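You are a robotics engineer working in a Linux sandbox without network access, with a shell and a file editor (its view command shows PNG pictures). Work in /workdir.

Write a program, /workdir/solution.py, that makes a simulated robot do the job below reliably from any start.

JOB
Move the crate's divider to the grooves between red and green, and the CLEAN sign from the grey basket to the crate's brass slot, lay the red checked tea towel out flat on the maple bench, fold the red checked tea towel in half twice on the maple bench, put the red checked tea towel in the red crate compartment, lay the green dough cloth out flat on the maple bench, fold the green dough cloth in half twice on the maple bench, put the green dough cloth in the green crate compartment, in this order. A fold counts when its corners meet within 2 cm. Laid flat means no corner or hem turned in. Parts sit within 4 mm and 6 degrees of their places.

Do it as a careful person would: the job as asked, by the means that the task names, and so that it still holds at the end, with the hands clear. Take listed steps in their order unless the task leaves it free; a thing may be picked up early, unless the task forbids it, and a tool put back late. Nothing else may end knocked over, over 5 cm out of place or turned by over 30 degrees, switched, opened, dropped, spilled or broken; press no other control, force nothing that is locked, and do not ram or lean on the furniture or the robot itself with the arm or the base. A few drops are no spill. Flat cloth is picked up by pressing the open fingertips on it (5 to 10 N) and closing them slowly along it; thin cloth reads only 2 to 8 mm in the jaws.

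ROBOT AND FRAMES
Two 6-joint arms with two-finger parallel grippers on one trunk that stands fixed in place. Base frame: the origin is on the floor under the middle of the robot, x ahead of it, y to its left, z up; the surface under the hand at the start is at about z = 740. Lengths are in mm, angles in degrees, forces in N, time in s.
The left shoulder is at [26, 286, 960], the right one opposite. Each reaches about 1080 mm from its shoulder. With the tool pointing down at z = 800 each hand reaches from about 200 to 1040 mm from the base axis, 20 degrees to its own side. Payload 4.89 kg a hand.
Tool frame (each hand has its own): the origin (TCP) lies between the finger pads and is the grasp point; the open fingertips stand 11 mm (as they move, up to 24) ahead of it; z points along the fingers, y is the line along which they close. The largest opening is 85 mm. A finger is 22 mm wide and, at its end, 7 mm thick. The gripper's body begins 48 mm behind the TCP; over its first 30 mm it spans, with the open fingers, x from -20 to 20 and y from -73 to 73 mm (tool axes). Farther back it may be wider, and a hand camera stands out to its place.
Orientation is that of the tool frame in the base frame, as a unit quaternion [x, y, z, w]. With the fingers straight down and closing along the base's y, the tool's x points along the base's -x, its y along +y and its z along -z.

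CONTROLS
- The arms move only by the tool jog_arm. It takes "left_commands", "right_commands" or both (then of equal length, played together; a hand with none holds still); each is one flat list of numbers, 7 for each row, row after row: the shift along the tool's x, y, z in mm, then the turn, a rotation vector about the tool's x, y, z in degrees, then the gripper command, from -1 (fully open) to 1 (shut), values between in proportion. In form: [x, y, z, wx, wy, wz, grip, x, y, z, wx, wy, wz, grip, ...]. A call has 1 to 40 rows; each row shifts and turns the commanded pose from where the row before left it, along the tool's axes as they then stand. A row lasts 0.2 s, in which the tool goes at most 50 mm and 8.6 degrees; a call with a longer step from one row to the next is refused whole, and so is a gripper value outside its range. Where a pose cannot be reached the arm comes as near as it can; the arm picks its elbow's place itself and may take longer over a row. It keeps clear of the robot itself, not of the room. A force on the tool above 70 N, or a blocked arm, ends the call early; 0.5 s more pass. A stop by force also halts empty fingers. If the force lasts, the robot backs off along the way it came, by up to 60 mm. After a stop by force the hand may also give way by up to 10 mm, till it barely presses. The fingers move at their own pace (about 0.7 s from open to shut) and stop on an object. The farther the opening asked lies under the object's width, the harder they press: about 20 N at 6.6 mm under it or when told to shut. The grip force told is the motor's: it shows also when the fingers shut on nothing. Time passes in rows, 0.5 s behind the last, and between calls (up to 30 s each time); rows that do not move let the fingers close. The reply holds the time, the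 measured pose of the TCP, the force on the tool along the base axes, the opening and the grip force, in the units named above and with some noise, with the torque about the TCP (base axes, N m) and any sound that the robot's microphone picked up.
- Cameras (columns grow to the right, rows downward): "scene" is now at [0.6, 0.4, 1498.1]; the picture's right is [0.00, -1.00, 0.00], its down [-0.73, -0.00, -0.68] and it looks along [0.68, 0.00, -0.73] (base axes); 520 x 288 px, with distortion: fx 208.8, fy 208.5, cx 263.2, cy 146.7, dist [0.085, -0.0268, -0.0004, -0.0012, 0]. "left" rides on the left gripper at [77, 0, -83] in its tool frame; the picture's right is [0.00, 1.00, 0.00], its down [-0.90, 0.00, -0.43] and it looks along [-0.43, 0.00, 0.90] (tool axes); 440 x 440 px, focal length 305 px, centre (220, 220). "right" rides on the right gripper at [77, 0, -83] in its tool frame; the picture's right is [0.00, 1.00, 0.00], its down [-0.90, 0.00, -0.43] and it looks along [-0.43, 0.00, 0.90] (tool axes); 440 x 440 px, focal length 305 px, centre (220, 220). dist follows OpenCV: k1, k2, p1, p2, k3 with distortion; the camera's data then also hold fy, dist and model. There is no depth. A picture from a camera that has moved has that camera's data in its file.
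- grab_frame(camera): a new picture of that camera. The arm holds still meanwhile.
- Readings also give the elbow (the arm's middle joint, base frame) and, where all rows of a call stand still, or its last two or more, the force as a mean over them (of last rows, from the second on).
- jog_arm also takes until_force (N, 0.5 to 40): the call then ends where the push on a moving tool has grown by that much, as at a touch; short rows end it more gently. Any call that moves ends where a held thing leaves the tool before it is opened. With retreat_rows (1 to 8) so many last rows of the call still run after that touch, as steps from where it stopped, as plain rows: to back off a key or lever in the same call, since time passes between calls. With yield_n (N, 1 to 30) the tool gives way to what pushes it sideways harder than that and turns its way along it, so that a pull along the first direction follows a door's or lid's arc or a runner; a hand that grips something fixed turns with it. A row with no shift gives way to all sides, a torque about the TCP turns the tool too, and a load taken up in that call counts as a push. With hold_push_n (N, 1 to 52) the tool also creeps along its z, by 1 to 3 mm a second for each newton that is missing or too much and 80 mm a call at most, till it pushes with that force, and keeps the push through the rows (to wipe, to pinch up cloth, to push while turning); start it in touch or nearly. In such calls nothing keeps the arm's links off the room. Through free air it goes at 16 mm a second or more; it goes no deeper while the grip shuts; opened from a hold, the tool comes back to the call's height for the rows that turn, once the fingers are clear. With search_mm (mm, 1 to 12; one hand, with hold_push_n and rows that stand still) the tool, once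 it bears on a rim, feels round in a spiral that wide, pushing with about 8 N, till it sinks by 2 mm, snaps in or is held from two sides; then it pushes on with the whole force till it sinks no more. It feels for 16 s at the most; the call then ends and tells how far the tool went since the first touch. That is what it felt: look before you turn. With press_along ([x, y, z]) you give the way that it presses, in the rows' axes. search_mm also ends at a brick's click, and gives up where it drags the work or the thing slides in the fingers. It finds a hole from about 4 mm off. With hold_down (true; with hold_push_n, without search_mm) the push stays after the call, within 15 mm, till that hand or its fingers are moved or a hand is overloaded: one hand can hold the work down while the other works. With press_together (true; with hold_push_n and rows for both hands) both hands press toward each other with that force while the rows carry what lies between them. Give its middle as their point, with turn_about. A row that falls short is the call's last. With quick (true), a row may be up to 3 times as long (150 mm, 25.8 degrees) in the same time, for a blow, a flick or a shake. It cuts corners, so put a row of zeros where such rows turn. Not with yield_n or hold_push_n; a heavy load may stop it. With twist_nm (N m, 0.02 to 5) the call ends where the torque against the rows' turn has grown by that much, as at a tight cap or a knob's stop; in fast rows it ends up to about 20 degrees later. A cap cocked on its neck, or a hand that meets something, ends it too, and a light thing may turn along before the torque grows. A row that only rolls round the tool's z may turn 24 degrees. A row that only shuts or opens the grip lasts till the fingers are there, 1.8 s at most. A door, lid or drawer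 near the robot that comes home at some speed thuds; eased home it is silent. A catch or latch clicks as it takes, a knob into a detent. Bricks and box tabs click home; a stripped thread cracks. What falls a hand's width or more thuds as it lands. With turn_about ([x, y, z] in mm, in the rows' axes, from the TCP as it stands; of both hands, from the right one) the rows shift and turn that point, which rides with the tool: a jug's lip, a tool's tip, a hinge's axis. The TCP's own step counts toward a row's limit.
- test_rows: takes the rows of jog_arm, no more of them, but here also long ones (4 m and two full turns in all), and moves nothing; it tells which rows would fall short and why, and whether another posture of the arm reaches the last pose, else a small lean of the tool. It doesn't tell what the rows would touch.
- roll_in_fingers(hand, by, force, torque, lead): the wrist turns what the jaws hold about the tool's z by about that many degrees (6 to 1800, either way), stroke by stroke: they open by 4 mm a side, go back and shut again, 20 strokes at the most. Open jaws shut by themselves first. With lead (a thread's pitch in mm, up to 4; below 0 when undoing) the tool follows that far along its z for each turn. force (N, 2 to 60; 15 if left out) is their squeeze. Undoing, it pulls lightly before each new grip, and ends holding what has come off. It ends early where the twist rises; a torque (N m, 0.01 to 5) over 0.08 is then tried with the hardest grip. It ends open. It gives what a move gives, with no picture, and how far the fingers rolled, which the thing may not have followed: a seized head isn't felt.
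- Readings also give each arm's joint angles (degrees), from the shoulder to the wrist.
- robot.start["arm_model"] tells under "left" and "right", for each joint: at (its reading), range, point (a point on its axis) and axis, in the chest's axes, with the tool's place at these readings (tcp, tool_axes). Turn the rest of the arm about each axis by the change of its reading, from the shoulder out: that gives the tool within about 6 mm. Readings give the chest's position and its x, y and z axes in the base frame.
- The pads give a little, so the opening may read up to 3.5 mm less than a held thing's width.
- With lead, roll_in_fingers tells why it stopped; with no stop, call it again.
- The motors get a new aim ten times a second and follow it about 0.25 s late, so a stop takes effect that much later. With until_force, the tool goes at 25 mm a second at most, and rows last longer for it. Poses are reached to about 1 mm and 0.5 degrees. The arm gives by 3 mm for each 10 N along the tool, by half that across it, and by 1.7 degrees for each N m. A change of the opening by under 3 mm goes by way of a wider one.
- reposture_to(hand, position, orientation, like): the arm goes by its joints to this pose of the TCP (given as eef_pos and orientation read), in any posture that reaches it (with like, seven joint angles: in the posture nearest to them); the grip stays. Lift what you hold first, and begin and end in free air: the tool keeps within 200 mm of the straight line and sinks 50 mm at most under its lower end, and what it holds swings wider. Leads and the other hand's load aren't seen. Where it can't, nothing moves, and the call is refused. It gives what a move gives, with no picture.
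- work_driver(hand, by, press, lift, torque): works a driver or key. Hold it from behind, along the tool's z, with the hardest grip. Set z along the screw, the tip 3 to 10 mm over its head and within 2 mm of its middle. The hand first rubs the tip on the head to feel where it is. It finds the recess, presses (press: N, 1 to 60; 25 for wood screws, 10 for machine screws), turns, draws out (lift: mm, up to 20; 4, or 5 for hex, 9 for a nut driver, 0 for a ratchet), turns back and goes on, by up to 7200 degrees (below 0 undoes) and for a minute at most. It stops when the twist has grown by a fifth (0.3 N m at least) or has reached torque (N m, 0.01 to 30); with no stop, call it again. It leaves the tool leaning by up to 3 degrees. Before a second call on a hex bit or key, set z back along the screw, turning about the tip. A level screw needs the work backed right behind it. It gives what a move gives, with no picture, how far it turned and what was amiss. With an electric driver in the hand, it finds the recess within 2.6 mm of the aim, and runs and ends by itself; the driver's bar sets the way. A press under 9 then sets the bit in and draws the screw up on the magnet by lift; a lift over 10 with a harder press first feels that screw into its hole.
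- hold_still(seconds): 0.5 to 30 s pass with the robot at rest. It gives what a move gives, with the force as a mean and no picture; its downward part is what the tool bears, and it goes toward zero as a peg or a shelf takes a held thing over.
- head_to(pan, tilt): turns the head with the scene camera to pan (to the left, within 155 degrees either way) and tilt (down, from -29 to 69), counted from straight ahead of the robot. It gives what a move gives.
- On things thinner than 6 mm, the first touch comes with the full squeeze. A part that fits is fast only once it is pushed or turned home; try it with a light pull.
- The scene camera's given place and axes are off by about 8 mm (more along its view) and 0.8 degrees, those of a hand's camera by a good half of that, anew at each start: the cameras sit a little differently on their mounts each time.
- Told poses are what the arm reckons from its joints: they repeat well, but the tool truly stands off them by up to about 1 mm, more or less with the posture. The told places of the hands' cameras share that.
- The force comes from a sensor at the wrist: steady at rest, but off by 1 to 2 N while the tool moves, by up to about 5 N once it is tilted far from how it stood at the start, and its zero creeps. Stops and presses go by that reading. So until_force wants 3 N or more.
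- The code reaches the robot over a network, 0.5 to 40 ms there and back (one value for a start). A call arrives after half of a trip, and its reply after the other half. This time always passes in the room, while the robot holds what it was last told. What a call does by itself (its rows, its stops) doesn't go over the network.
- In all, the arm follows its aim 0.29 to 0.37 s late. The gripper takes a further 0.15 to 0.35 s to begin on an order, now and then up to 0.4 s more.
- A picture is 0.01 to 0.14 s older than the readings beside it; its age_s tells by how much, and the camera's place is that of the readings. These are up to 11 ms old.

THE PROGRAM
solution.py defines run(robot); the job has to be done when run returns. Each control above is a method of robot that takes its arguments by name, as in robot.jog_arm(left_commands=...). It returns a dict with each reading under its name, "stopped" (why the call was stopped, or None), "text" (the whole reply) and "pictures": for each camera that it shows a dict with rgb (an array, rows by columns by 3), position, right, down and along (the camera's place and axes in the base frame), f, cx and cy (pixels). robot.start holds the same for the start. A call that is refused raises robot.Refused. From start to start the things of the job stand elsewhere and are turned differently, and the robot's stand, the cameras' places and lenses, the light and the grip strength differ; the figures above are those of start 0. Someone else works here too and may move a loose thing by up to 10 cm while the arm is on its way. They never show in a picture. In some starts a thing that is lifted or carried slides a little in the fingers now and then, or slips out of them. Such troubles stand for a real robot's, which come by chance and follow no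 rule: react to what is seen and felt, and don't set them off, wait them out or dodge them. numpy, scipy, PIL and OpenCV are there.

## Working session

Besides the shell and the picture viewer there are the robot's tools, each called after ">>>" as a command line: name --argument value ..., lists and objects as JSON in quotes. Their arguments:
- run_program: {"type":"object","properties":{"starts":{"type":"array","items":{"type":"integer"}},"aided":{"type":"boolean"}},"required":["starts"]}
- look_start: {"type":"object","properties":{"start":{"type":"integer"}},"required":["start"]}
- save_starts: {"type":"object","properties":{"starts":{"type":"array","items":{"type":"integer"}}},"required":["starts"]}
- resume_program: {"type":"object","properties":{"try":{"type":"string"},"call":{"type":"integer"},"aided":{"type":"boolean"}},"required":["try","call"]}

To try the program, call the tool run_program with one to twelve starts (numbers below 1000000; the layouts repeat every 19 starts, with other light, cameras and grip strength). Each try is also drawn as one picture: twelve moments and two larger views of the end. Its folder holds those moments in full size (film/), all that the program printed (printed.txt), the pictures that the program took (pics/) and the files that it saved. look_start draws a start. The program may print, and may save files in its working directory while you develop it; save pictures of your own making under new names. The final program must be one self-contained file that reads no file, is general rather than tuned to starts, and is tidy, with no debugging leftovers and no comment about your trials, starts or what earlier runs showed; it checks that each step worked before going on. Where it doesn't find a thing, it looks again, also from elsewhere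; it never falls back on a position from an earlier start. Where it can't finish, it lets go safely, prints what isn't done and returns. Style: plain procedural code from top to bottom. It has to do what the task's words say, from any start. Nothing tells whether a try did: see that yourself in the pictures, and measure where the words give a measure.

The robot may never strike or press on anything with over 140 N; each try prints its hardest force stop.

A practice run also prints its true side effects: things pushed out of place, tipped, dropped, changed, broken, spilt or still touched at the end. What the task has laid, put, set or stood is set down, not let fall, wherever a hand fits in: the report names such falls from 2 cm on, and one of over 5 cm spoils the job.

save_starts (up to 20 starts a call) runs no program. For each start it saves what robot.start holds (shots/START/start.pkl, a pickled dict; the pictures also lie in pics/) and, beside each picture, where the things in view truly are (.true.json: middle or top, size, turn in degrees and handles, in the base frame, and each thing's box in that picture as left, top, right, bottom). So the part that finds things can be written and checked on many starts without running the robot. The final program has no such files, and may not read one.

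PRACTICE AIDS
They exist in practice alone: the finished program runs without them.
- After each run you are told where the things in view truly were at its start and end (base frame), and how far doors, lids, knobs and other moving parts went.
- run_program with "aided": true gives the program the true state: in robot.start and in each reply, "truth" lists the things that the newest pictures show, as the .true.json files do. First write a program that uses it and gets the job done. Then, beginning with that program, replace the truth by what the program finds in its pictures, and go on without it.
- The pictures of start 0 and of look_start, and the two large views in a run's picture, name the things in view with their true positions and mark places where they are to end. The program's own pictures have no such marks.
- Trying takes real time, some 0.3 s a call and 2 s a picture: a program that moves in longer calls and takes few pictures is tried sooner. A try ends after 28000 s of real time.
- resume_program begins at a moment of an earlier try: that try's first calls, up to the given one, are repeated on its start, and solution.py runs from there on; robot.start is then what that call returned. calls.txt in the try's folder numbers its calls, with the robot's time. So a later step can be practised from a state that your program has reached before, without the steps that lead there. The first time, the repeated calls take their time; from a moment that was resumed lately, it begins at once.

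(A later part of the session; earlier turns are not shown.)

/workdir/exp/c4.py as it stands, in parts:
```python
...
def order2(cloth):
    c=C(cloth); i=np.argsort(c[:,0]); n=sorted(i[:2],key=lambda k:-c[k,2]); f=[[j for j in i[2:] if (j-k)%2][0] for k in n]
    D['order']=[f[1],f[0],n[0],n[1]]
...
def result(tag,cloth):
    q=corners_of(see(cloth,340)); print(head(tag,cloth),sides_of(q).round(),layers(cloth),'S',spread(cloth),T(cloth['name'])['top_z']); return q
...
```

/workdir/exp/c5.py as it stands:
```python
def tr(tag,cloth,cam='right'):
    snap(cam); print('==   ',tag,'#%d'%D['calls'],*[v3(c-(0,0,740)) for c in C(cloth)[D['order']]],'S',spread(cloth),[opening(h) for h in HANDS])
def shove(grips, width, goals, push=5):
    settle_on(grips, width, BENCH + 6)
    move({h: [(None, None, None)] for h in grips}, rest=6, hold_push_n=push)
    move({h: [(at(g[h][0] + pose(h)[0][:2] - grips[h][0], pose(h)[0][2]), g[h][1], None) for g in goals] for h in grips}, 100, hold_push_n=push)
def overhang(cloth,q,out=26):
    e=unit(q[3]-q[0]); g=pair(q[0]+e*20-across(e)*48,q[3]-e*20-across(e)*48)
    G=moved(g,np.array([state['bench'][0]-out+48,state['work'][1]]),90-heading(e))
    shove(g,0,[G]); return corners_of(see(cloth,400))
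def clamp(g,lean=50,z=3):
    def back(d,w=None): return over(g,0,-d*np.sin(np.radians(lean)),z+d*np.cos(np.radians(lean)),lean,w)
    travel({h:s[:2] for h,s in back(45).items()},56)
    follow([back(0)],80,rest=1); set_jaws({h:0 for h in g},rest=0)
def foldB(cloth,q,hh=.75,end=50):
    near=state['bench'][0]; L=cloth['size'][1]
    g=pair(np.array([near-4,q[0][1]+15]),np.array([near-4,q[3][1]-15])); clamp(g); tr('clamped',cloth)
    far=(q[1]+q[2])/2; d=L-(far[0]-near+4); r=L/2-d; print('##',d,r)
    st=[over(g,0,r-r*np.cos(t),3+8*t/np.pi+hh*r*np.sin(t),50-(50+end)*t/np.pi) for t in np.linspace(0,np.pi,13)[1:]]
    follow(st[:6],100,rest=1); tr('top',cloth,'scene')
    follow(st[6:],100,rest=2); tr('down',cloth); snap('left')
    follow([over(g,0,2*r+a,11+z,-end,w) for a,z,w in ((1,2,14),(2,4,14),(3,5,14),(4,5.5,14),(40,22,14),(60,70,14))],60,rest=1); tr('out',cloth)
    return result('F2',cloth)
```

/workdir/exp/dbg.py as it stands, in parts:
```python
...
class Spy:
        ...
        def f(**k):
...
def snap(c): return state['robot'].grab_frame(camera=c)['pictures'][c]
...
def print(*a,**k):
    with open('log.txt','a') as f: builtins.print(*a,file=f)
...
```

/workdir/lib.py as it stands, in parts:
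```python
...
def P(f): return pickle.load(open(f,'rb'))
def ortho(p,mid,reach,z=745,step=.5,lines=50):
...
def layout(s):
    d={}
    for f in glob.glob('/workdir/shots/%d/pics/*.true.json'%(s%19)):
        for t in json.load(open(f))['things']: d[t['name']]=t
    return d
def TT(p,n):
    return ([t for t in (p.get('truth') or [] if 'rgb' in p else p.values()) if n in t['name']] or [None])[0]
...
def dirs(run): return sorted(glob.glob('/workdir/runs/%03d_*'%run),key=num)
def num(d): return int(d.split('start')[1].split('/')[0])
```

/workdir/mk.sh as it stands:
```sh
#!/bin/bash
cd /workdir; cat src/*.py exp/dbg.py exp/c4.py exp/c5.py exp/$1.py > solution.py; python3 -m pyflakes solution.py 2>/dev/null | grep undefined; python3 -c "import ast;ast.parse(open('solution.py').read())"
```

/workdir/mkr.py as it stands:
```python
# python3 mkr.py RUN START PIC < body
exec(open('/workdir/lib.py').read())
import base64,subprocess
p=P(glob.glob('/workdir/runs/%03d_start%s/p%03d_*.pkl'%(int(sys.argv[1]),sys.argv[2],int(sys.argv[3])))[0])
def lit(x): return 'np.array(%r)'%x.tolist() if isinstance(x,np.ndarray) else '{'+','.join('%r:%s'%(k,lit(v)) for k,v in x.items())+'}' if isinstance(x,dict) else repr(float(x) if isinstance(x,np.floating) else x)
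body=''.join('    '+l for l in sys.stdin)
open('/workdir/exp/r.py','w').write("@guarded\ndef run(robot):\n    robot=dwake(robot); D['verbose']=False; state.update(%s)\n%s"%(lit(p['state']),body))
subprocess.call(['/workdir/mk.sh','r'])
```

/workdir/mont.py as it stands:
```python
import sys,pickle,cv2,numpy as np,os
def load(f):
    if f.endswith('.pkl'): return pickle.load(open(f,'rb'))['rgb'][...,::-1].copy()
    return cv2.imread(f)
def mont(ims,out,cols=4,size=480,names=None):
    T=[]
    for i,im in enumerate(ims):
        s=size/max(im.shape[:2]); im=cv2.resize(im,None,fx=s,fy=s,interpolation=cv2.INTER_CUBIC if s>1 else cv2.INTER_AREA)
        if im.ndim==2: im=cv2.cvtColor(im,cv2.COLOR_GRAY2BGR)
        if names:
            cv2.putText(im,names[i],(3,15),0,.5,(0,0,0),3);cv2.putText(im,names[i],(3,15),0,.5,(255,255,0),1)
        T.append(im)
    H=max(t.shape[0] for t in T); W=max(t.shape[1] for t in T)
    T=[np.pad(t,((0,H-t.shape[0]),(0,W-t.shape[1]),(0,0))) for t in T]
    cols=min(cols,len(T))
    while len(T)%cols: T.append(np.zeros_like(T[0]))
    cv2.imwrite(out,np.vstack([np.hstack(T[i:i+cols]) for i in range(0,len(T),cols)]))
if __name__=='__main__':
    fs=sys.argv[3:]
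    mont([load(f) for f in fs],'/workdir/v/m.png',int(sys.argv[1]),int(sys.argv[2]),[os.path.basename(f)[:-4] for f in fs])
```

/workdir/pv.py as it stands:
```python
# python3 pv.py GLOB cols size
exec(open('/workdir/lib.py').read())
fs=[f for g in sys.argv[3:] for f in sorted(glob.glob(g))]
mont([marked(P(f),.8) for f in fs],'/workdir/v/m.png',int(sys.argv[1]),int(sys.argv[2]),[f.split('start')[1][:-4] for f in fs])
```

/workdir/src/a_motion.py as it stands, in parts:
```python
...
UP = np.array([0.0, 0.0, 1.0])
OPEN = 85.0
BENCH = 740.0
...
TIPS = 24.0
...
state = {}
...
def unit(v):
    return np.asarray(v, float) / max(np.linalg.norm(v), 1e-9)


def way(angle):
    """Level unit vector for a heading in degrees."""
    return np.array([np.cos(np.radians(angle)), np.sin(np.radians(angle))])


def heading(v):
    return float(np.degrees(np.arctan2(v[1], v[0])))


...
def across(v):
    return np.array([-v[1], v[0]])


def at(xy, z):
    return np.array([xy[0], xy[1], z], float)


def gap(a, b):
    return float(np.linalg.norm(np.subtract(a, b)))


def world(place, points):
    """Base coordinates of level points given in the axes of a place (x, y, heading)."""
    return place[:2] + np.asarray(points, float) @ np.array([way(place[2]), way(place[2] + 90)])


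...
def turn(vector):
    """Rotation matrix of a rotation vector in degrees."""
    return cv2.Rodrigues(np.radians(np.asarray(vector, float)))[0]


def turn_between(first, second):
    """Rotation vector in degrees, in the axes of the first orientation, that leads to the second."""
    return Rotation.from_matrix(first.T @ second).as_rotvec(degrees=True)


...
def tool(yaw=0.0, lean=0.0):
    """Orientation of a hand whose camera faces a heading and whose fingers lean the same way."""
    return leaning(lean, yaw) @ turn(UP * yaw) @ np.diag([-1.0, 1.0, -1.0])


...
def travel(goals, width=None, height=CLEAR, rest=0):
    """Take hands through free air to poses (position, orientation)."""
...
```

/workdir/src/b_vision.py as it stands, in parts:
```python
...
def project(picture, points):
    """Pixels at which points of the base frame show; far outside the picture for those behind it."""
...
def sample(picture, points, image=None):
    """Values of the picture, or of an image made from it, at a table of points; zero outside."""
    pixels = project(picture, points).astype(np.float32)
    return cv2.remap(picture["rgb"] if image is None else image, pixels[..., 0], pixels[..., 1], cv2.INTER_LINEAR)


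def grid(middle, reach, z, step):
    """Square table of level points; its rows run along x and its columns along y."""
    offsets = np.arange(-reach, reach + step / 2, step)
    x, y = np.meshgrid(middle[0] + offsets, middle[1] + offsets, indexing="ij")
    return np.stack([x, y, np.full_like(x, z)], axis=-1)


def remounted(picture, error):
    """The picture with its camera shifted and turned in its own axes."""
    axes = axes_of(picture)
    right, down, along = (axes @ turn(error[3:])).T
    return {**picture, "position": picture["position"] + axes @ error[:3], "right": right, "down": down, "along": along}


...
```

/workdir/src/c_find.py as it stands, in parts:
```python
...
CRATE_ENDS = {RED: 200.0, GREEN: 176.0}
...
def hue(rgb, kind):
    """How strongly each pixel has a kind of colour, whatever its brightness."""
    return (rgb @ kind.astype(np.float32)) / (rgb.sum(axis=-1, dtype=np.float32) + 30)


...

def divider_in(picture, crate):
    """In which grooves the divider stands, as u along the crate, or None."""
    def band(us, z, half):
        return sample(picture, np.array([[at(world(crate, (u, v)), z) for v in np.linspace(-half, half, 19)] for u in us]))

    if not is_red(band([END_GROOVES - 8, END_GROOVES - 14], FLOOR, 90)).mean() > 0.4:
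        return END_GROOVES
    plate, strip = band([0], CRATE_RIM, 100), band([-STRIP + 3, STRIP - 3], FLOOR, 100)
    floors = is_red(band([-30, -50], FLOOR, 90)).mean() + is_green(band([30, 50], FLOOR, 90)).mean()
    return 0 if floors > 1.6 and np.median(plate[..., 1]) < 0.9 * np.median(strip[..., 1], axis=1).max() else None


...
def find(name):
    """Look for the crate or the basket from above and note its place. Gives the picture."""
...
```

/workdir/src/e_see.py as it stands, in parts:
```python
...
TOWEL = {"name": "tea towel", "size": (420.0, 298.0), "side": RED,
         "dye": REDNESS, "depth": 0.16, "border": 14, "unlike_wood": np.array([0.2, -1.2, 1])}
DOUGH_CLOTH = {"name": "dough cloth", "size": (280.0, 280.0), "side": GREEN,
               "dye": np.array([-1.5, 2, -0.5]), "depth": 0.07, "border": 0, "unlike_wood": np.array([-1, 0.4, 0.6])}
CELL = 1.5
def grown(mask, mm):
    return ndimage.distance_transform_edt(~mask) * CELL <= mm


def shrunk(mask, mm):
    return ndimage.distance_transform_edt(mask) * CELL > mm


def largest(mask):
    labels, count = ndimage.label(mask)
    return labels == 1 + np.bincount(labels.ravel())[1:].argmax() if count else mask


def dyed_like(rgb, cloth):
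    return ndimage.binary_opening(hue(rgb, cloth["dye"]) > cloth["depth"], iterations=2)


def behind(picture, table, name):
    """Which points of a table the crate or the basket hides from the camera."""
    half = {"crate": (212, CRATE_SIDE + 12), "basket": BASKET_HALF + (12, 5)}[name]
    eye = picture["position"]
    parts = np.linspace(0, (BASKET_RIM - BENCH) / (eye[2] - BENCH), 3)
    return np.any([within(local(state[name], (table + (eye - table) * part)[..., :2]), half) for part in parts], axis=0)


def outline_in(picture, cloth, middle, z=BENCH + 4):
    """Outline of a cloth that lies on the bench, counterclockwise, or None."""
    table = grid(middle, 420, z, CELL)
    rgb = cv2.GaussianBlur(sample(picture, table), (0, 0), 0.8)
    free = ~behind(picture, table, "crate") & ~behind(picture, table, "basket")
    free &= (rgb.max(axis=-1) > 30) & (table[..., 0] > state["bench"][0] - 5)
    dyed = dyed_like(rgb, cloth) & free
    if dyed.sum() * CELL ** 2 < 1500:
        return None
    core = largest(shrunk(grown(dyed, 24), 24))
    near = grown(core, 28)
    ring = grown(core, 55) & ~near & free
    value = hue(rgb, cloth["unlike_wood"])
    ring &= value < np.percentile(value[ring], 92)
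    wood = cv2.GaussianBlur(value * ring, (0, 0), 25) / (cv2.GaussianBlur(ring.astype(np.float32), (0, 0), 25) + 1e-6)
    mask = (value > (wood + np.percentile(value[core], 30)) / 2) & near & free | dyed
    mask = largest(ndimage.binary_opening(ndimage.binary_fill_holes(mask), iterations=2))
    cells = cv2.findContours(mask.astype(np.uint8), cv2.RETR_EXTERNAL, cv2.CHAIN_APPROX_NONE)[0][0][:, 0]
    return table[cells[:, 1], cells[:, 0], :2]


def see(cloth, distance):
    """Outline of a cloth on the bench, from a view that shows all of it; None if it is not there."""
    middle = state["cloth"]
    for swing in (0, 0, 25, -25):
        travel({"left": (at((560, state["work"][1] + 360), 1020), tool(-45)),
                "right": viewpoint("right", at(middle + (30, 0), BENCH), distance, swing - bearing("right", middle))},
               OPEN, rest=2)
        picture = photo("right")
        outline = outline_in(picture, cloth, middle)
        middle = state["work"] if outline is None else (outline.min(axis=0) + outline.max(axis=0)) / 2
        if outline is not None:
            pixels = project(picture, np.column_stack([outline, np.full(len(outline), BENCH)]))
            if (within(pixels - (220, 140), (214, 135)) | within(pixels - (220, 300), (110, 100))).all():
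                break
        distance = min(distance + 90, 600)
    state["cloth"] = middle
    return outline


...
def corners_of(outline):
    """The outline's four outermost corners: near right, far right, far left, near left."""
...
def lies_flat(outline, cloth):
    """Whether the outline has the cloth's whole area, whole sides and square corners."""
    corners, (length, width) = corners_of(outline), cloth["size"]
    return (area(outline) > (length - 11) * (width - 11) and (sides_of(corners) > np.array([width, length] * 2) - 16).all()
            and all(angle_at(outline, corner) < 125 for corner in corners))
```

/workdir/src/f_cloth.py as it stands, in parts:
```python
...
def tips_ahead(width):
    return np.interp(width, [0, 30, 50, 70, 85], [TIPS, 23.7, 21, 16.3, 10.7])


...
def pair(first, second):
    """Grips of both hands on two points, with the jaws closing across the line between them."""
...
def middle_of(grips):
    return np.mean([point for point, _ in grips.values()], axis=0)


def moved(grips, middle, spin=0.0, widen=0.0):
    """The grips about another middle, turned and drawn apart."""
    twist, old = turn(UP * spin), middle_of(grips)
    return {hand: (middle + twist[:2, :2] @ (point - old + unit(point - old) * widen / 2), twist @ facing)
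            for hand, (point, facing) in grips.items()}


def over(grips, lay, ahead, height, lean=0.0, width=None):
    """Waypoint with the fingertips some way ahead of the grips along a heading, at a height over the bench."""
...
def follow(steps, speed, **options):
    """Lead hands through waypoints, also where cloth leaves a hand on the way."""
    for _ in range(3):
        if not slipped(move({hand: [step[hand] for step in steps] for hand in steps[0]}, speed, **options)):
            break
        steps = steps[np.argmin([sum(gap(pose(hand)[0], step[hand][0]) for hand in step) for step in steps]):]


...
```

```bash
cd /workdir
python3 - <<'E'
s=open('/workdir/exp/c5.py').read()
a=s.index('def clamp'); b=s.index('def foldB')
s=s[:a]+'''def lip(g,ahead,z,lean,w):
    j=way(abs(lean))*w/2; f=way(abs(lean)-90)*(TIPS-tips_ahead(w))
    return over(g,0,ahead+np.sign(lean)*(j[0]+f[0]),z+j[1]+f[1],lean,w)
def clamp(g,lean=35):
    travel({h:s[:2] for h,s in lip(g,-45,15,lean,54).items()},54)
    follow([lip(g,-20,-22,lean,54)],80)
    follow([lip(g,a,z,lean,w) for a,z,w in ((-15,-18,50),(-12,-12,42),(-10,-7,34),(-8,-3,26),(-6,0,18),(-4,2,10),(-3,3,0))],80,rest=1)
'''+s[b:]
s=s.replace("50-(50+end)","35-(35+end)").replace("end=50","end=45")
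open('/workdir/exp/c5.py','w').write(s)
E
./mk.sh r
```

```text
(no output)
```

>>> resume_program --try "038_start2" --call 57 --aided true

```text
start 2: the program ran to its end; ended at 186 s after 24 calls; force stops 0; side effects: none; picture: runs/043_start2/film.png
truly, at the start (base frame, mm): linen crate middle [693.0, -387.0, 765.0], turned -163.0 degrees; crate divider middle [741.0, -547.0, 779.0], turned -163.0 degrees; clean sign middle [432.0, 245.0, 781.0], turned -87.0 degrees; red checked tea towel middle [713.0, 262.0, 759.0], its own corners [[805.0, 376.0, 746.0], [609.0, 366.0, 768.0], [649.0, 149.0, 747.0], [806.0, 160.0, 749.0]], 32% lying open; maple bench top [810.0, -10.0, 740.0], turned 90.0 degrees; red crate compartment top [722.0, -481.0, 746.0], turned -163.0 degrees; green dough cloth middle [541.0, 252.0, 758.0], its own corners [[613.0, 339.0, 767.0], [441.0, 341.0, 753.0], [455.0, 148.0, 745.0], [640.0, 162.0, 745.0]], 46% lying open; green crate compartment top [665.0, -291.0, 746.0], turned -163.0 degrees; grey wash basket middle [625.0, 256.0, 767.0], turned -87.0 degrees
truly, at the end (base frame, mm): linen crate middle [635.0, -441.0, 765.0], turned -92.0 degrees; crate divider middle [803.0, -445.0, 779.0], turned -92.0 degrees; clean sign middle [409.0, 348.0, 781.0], turned -90.0 degrees; red checked tea towel middle [601.0, -48.0, 745.0], its own corners [[664.0, -155.0, 741.0], [674.0, -139.0, 747.0], [685.0, -145.0, 741.0], [657.0, -157.0, 744.0]], 29% lying open; maple bench top [810.0, -10.0, 740.0], turned 90.0 degrees; red crate compartment top [734.0, -444.0, 746.0], turned -92.0 degrees; green dough cloth middle [521.0, 350.0, 758.0], its own corners [[616.0, 434.0, 745.0], [424.0, 444.0, 753.0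], [426.0, 250.0, 745.0], [624.0, 255.0, 745.0]], 50% lying open; green crate compartment top [536.0, -438.0, 746.0], turned -92.0 degrees; grey wash basket middle [602.0, 349.0, 767.0], turned -90.0 degrees
```

```bash
cd /workdir && cat runs/043_start2/log.txt; python3 pv.py 3 440 'runs/043_start2/p01[2-9]*.pkl' 'runs/043_start2/p02*.pkl'
```

```text
==    begin #3 (738,-122,5) (745,-121,1) (446,-124,2) (446,-132,2) S 299 [85.1, 84.7]
## [[391.0, -148.0], [673.0, -155.0], [673.0, 46.0], [391.0, 64.0]]
==    over #11 (664,-155,5) (671,-155,1) (373,-137,3) (372,-146,3) S 299 [85.1, 84.7]
==    clamped #15 (659,-154,5) (666,-154,1) (378,-137,18) (377,-144,23) S 290 [3.2, 3.6]
## 15.75 133.25
==    top #17 (657,-155,5) (665,-155,1) (525,-138,119) (526,-145,122) S 185 [2.5, 2.5]
==    down #19 (657,-156,5) (664,-155,1) (669,-137,24) (671,-145,24) S 30 [2.5, 2.5]
==    out #22 (657,-157,4) (664,-155,1) (674,-139,7) (685,-145,1) S 31 [14.4, 14.4]
== F2 tea #24 t=186 [151. 216. 152. 228.] in-out far (7,2,-3) near (-11,6,6)  top-bot (28,12,-3) S 31 766.0
```

View /workdir/v/m.png

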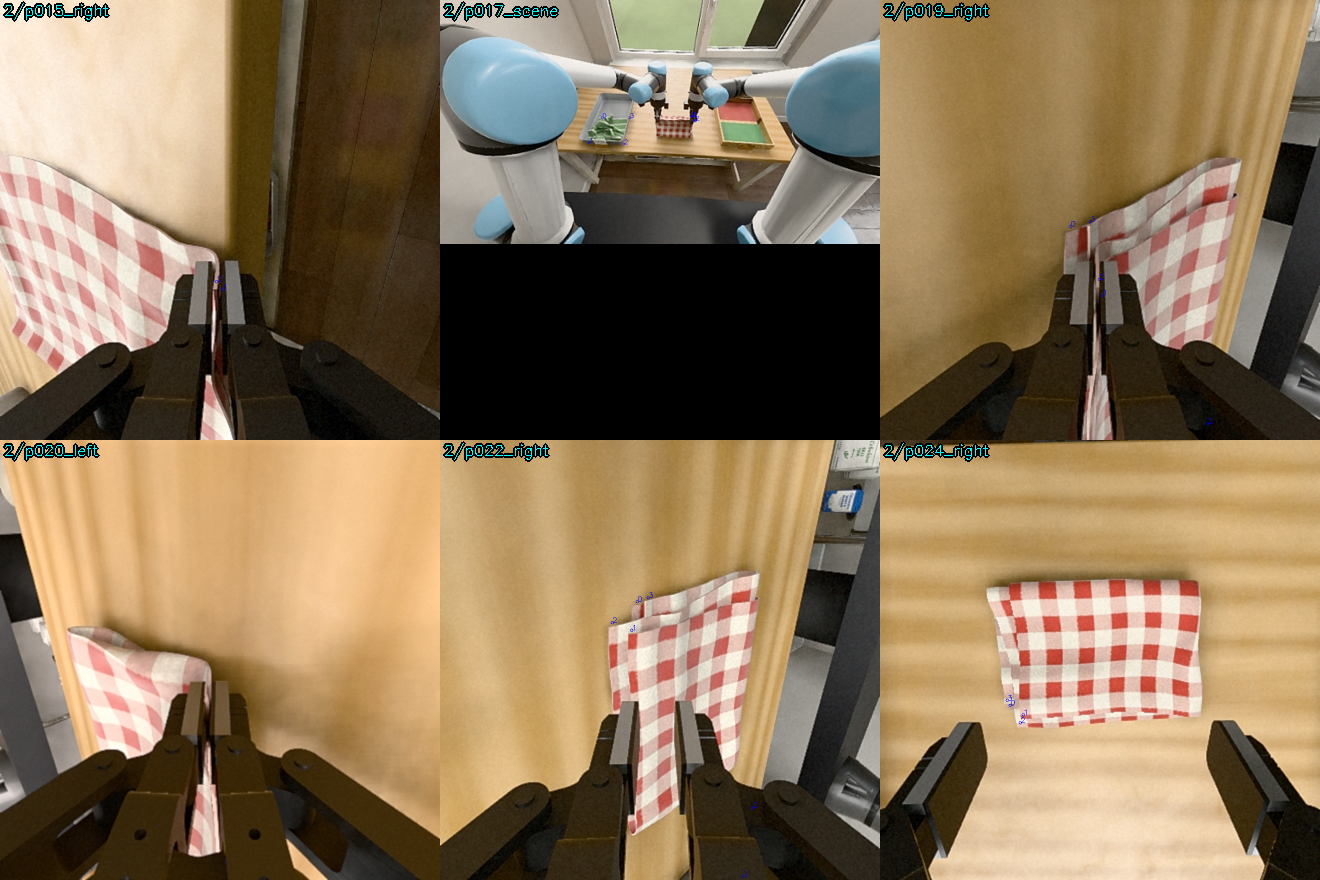

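```bash
cd /workdir
python3 - <<'E'
s=open('/workdir/exp/c5.py').read()
b=s.index('def foldB')
s=s[:b]+'''def blend(a,b,t): return {h:(a[h][0]+(b[h][0]-a[h][0])*t,a[h][1]@turn(turn_between(a[h][1],b[h][1])*t)) for h in a}
def foldB(cloth,q,hh=.75,end=45,short=12):
    near=state['bench'][0]; L=cloth['size'][1]
    g=pair(np.array([near,q[0][1]+15]),np.array([near,q[3][1]-15])); clamp(g); tr('clamped',cloth)
    G={h:(q[i]+(-(L-q[i][0]+near)-short,s*15),g[h][1]) for h,i,s in (('right',1,1),('left',2,-1))}
    r=gap(middle_of(g),middle_of(G))/2
    st=[over(blend(g,G,(1-np.cos(t))/2),0,0,3+8*t/np.pi+hh*r*np.sin(t),35-(35+end)*t/np.pi) for t in np.linspace(0,np.pi,13)[1:]]
    follow(st,100,rest=2); tr('down',cloth)
    follow([over(G,0,a,11+z,-end,w) for a,z,w in ((1,2,14),(2,4,14),(3,5,14),(4,5.5,14),(40,22,14),(60,70,14))],60,rest=1)
    return result('F2',cloth)
def swing(cloth,q,out=26):
    e=unit(q[1]-q[0]); mid=q.mean(0); p=(q[0]+q[1])/2+across(e)*46; g={'right':(p,tool(heading(e)+90))}
    spin=-90-heading(e); goal=np.array([state['bench'][0]-out+46+gap(p,mid),state['work'][1]])
    shove(g,OPEN,[moved(g,mid+(goal-mid)*t+turn(UP*spin*t)[:2,:2]@(p-mid),spin*t) for t in np.linspace(0,1,13)[1:]])
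    q=corners_of(see(cloth,400)); tr('swung',cloth); return q
def carry(cloth,q,inset=50,lean=20):
    near=state['bench'][0]; g={'right':(np.array([near,q[0][1]+inset]),tool(-90))}; clamp(g); tr('clamped',cloth)
    L=cloth['size'][0]/2; drop=L-24; crate,side=state['crate'],cloth['side']
    lay=crate[2]%180*0+(crate[2]+90)%180-180; mid=world(crate,(side*(CRATE_ENDS[side]+3)/2,0))
    G=moved(g,mid+way(lay-90)*(inset-gap(q[0],q[3])/2),lay+180); end=drop-L/2
    follow([over(g,0,a*drop,z*drop,l) for a,z,l in ((.1,.3,28),(.35,.68,15),(.7,.95,5),(.85,1.2,0))],120,rest=2); tr('hang',cloth,'scene')
    g=moved(g,middle_of(g)+(.85*drop,0)); G0=moved(G,middle_of(G)-way(lay)*170)
    follow([over(blend(g,G0,t),0,0,drop+z) for t,z in ((.5,50),(1,30))],120,rest=2); snap('scene')
    follow([over(G,lay,a,z,l) for a,z,l in ((-100,drop+25,-5),(end-.55*drop,.75*drop+15,-12),(end-30,50,-lean),(end-8,24,-lean),(end,17,-lean))],100,rest=2); tr('down',cloth)
    follow([over(G,lay,end+a,17+z,-lean,18) for a,z in ((0,1),(0,2),(1,3),(1,4),(12,24),(20,90))],60,rest=1)
    find('crate'); tr('in',cloth)
'''
open('/workdir/exp/c5.py','w').write(s)
E
python3 mkr.py 38 2 57 <<'E'
cloth=TOWEL; state['bench'][0]=395
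q=corners_of(see(cloth,400)); order2(cloth)
q=overhang(cloth,q); tr('over',cloth)
q=foldB(cloth,q); q=swing(cloth,q); print(q.tolist()); carry(cloth,q)
E
```

```text
(no output)
```

>>> resume_program --try "038_start2" --call 57 --aided true

```text
start 2: the program ran to its end; ended at 226 s after 41 calls; force stops 0; side effects: none; picture: runs/044_start2/film.png
truly, at the start (base frame, mm): linen crate middle [693.0, -387.0, 765.0], turned -163.0 degrees; crate divider middle [741.0, -547.0, 779.0], turned -163.0 degrees; clean sign middle [432.0, 245.0, 781.0], turned -87.0 degrees; red checked tea towel middle [713.0, 262.0, 759.0], its own corners [[805.0, 376.0, 746.0], [609.0, 366.0, 768.0], [649.0, 149.0, 747.0], [806.0, 160.0, 749.0]], 32% lying open; maple bench top [810.0, -10.0, 740.0], turned 90.0 degrees; red crate compartment top [722.0, -481.0, 746.0], turned -163.0 degrees; green dough cloth middle [541.0, 252.0, 758.0], its own corners [[613.0, 339.0, 767.0], [441.0, 341.0, 753.0], [455.0, 148.0, 745.0], [640.0, 162.0, 745.0]], 46% lying open; green crate compartment top [665.0, -291.0, 746.0], turned -163.0 degrees; grey wash basket middle [625.0, 256.0, 767.0], turned -87.0 degrees
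truly, at the end (base frame, mm): linen crate middle [637.0, -445.0, 765.0], turned -92.0 degrees; crate divider middle [804.0, -451.0, 779.0], turned -92.0 degrees; clean sign middle [409.0, 348.0, 781.0], turned -90.0 degrees; red checked tea towel middle [732.0, -454.0, 753.0], its own corners [[797.0, -555.0, 756.0], [782.0, -554.0, 772.0], [797.0, -555.0, 776.0], [794.0, -558.0, 759.0]], 25% lying open; maple bench top [810.0, -10.0, 740.0], turned 90.0 degrees; red crate compartment top [735.0, -448.0, 746.0], turned -92.0 degrees; green dough cloth middle [521.0, 350.0, 758.0], its own corners [[616.0, 434.0, 745.0], [424.0, 444.0, 753.0], [426.0, 250.0, 745.0], [624.0, 255.0, 745.0]], 50% lying open; green crate compartment top [537.0, -442.0, 746.0], turned -92.0 degrees; grey wash basket middle [602.0, 349.0, 767.0], turned -90.0 degrees
```

```bash
cd /workdir && cat runs/044_start2/log.txt; python3 pv.py 4 400 'runs/044_start2/p0[2-5]*.pkl'
```

```text
==    over #10 (665,-154,5) (672,-154,1) (373,-137,3) (372,-146,3) S 300 [85.1, 84.7]
==    clamped #14 (656,-152,4) (664,-151,1) (380,-137,21) (377,-144,28) S 288 [6.8, 2.5]
==    down #16 (658,-153,6) (664,-151,1) (655,-144,25) (659,-150,27) S 27 [2.5, 2.5]
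== F2 tea #19 t=185 [139. 213. 152. 229.] in-out far (6,2,-3) near (-12,7,5)  top-bot (11,-2,-1) S 15 765.0
==    swung #27 (376,-96,3) (378,-102,1) (381,-94,7) (375,-108,2) S 16 [84.7, 85.1]
[[389.82811769378276, -97.95732236044684], [583.6029402510961, -116.76998807671576], [589.2283642465549, 35.115269313147934], [390.65089960255204, 43.56366034321819]]
==    clamped #31 (374,-93,22) (374,-100,14) (374,-92,26) (370,-106,22) S 15 [84.7, 4.4]
==    hang #33 (555,-95,239) (548,-102,229) (560,-93,243) (558,-109,241) S 21 [84.7, 4.0]
==    down #37 (793,-543,34) (795,-549,20) (778,-520,51) (796,-548,41) S 46 [84.7, 4.0]
==    in #41 (794,-558,19) (797,-555,16) (782,-554,32) (797,-555,36) S 22 [84.7, 85.1]
```

View /workdir/v/m.png

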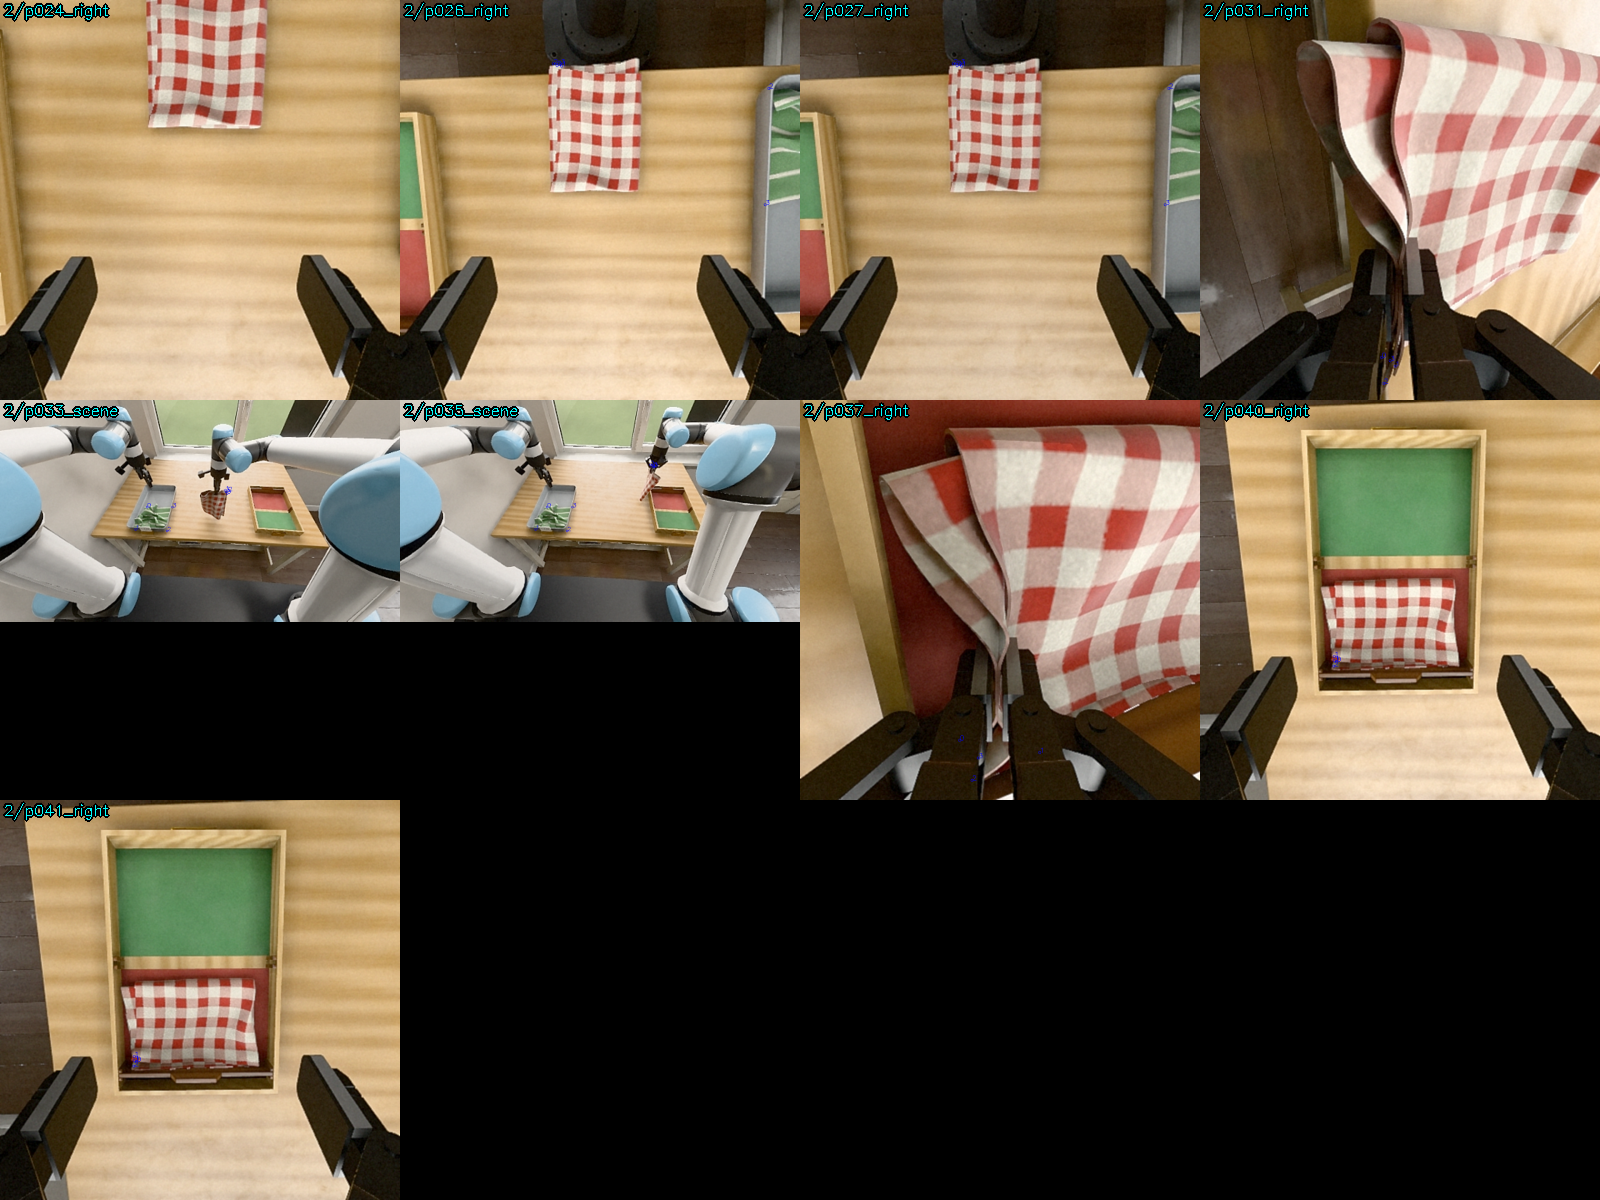

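```bash
cd /workdir
python3 - <<'E'
import re
s=open('/workdir/src/e_see.py').read()
old=s[s.index('def outline_in'):s.index('def see(')]
new='''def outline_in(picture, cloth, middle):
    """Outline of a cloth that lies on the bench or juts over its near edge, counterclockwise, or None."""
    table = grid(middle, 420, BENCH + 4, CELL)
    rgb = cv2.GaussianBlur(sample(picture, table), (0, 0), 0.8)
    depth = table[..., 0] - state["bench"][0]
    free = ~behind(picture, table, "crate") & ~behind(picture, table, "basket") & (rgb.max(axis=-1) > 30) & (depth > -70)
    dyed = dyed_like(rgb, cloth) & free
    if dyed.sum() * CELL ** 2 < 1500:
        return None
    core = largest(shrunk(grown(dyed, 24), 24))
    near = grown(core, 28)
    ring = grown(core, 55) & ~near & free & (depth > 5)
    value = hue(rgb, cloth["unlike_wood"])
    ring &= value < np.percentile(value[ring], 92)
    wood = cv2.GaussianBlur(value * ring, (0, 0), 25) / (cv2.GaussianBlur(ring.astype(np.float32), (0, 0), 25) + 1e-6)
    on_bench = value > (wood + np.percentile(value[core], 30)) / 2
    on_floor = rgb[..., 1] > 0.7 * np.percentile(rgb[..., 1][core], 50)
    mask = (on_bench | (depth < -6)) & (on_floor | (depth > 8)) & near & free | dyed
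    mask = largest(ndimage.binary_opening(ndimage.binary_fill_holes(mask), iterations=2))
    cells = cv2.findContours(mask.astype(np.uint8), cv2.RETR_EXTERNAL, cv2.CHAIN_APPROX_NONE)[0][0][:, 0]
    return table[cells[:, 1], cells[:, 0], :2]


'''
s=s.replace(old,new); open('/workdir/src/e_see.py','w').write(s)
s=open('/workdir/src/c_find.py').read()
s=s.replace('''def divider_in(''','''def near_edge_in(picture, middle):
    """x of the bench's near edge round about a place, or None."""
    table = grid(middle, 45, BENCH, 0.5)
    light = ndimage.gaussian_filter1d(np.median(sample(picture, table)[..., 0], axis=1), 3, order=1)
    return table[light.argmax(), 0, 0] if light.max() > 3 else None


def divider_in(''')
open('/workdir/src/c_find.py','w').write(s)
E
cat > /tmp/t.py <<'E'
exec(open('/workdir/lib.py').read())
ims=[]
for f in ['044_start2/p009','044_start2/p026']:
    p=P('/workdir/runs/'+f+'_right.pkl'); state.update(p['state']); p=remounted(p,state['mounts']['right'])
    print(near_edge_in(p,(400,150)),near_edge_in(p,(390,-230)))
    o=outline_in(p,TOWEL,state['cloth']); print(corners_of(o).tolist(),TT(p,'towel')['own_corners'])
    im,px=ortho(p,(500,-40),200,744,.6,0)
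    for q in o: cv2.circle(im,px(q),0,(0,255,0))
    ims.append(im)
mont(ims,'/workdir/v/m.png',2,600)
for d in dirs(38):
    e=[]
    for f in sorted(glob.glob(d+'/p*right.pkl')):
        p=P(f)
        if p['who'][1]!='see': continue
        state.update(p['state']); p=remounted(p,state['mounts']['right']); n=TT(layout(num(d)),'bench')['top'][0]-415
        if project(p,at((n-45,state['work'][1]),740))[1]>0: e.append(near_edge_in(p,(state['bench'][0],state['work'][1]))-n)
    print(num(d),np.array(e),state['bench'][0]-n)
E
python3 /tmp/t.py; grep -h "== F1" runs/038_*/log.txt
```

```text
386.0 387.0
[[366.3106561868031, -145.5596645903701], [672.4883305156019, -156.3262135015139], [673.6257375252789, 47.172355087949434], [365.96311211176914, 67.17042576231879]] [[672.0, -154.0, 741.0], [373.0, -137.0, 743.0], [372.0, -146.0, 743.0], [665.0, -154.0, 745.0]]
385.5 387.0
[[374.41100436957385, -98.67210671176487], [584.3223780548619, -117.47639046490939], [589.8770311344549, 34.44458449508613], [367.43833090937034, 39.53838076823298]] [[378.0, -102.0, 741.0], [381.0, -94.0, 747.0], [375.0, -108.0, 742.0], [376.0, -96.0, 743.0]]
0 [] -5.401164298615527
1 [] -7.561369518389142
2 [] -17.16852613608296
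3 [] -0.5159868516431061
7 [] -3.0296614655493386
11 [] -25.900685824317407
16 [] -8.167362308959582
18 [] -17.865324879347213
== F1 tea #66 t=172 [300. 207. 304. 213.] in-out far (-3,-8,3) near (0,-8,2)
== F1 dou #128 t=382 [279. 140. 285. 135.] in-out far (4,-11,1) near (5,-4,4)
== F1 tea #60 t=152 [299. 206. 303. 212.] in-out far (-2,-5,3) near (0,-8,2)
== F1 dou #111 t=330 [282. 141. 284. 134.] in-out far (7,-8,1) near (9,2,5)
== F1 tea #64 t=184 [308. 207. 305. 212.] in-out far (-6,-3,5) near (-7,-5,1)
== F1 dou #114 t=359 [281. 140. 285. 135.] in-out far (4,-11,0) near (6,-2,10)
== F1 tea #58 t=147 [300. 207. 303. 210.] in-out far (-2,-4,4) near (3,-9,2)
== F1 dou #112 t=316 [284. 140. 282. 134.] in-out far (6,-8,1) near (15,-2,10)
== F1 tea #59 t=148 [303. 209. 306. 211.] in-out far (-6,-8,2) near (-3,-8,2)
== F1 dou #112 t=327 [278. 141. 285. 137.] in-out far (2,-12,1) near (10,-5,15)
== F1 tea #57 t=149 [302. 201. 306. 211.] in-out far (-7,-1,4) near (0,-8,0)
== F1 dou #108 t=336 [281. 141. 285. 135.] in-out far (2,-7,1) near (13,-1,14)
== F1 tea #59 t=160 [303. 206. 305. 212.] in-out far (-4,-1,4) near (-1,-11,-1)
== F1 dou #113 t=344 [272. 139. 285. 132.] in-out far (13,-10,2) near (28,-29,14)
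== F1 tea #59 t=149 [299. 207. 306. 212.] in-out far (-1,-8,3) near (0,-11,3)
== F1 dou #111 t=334 [282. 140. 284. 135.] in-out far (7,-13,1) near (11,-3,13)
```

View /workdir/v/m.png

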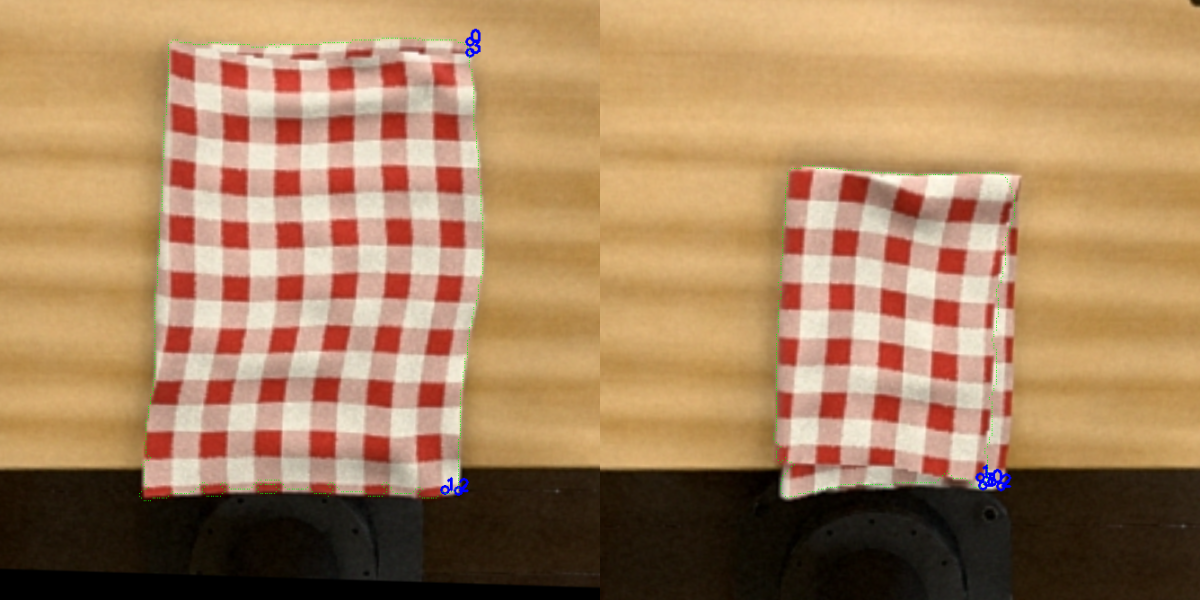

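```bash
cd /workdir && cat > /tmp/t.py <<'E'
exec(open('/workdir/lib.py').read())
for d in dirs(38):
    print(num(d),end=' ')
    first=True
    for f in sorted(glob.glob(d+'/p*right.pkl')):
        p=P(f)
        if p['who'][2]!='lay_flat' and p['who'][1]!='see': continue
        state.update(p['state']); 
        if first: print(state['mounts']['right'],p['f'],p['cx'],p['cy'],p.get('dist')); first=False
        p=remounted(p,state['mounts']['right'])
        for cl in (TOWEL,DOUGH_CLOTH):
            t=TT(p,cl['name'])
            if t and t['lies_open']>.97:
                o=outline_in(p,cl,state['cloth']); q=corners_of(o); c=np.array(t['own_corners'])
                print('    ',cl['name'][:3],*[(a-min(c,key=lambda b:gap(a,b[:2]))[:2]).round() for a in q],lies_flat(o,cl))
E
python3 /tmp/t.py
```

```text
0 [ 0.8 -2.4 -2.7 -0.6 -0.4  0.2] 304.7 220.0 220.0 None
     tea [-4. -2.] [-1.  0.] [-0. -1.] [-2. -1.] True
     dou [-0. -1.] [-3.  2.] [-2. -2.] [-2.  1.] True
1 [ 3.8  1.2 -4.   0.1  0.4 -0.2] 304.7 220.0 220.0 None
     tea [-2. -3.] [ 1. -2.] [ 4. -3.] [ 2. -1.] True
     dou [ 1. -3.] [0. 0.] [-0. -4.] [ 2. -4.] True
2 [-1.7  0.5  0.5  0.6  0.7  0.4] 304.7 220.0 220.0 None
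     tea [-2.  1.] [-1. -1.] [-1.  0.] [2. 3.] True
     dou [-1. -3.] [-2.  3.] [-3. -0.] [-0. -1.] True
3 [ 4.8  2.9  2.2  0.4  0.1 -0.1] 304.7 220.0 220.0 None
     tea [-0.  2.] [ 0. -1.] [ 2. -0.] [2. 4.] True
     dou [-7. -1.] [-0.  1.] [-1.  1.] [ 3. -0.] True
7 [-0.4  3.1 -2.4  0.5 -0.4 -0.1] 304.7 220.0 220.0 None
     tea [-1. -1.] [-1.  2.] [-1.  1.] [-3.  2.] True
     dou [-0. -0.] [-3.  4.] [-5.  2.] [-1. -1.] True
11 [ 2.   4.4  1.1 -0.   0.4 -0.3] 304.7 220.0 220.0 None
     tea [-0. -4.] [ 0. -2.] [22.  2.] [-0. -0.] False
     tea [-1. -1.] [ 0. -2.] [ 4. -3.] [ 0. -2.] True
     dou [-0. -4.] [-0. -1.] [-1. -3.] [ 2. -3.] True
16 [ 0.1  3.1 -1.9 -0.3  0.  -0.4] 304.7 220.0 220.0 None
     tea [-3. -2.] [-1.  0.] [-1. -1.] [-0.  1.] True
     dou [-2. -2.] [-3.  3.] [-2. -0.] [ 0. -1.] True
18 [ 2.6  2.   1.7  0.6 -0.3 -0.2] 304.7 220.0 220.0 None
     tea [-3.  1.] [2. 0.] [-2. -1.] [1. 1.] True
     dou [-2. -4.] [-1.  4.] [-4. -1.] [-0. -0.] True
```

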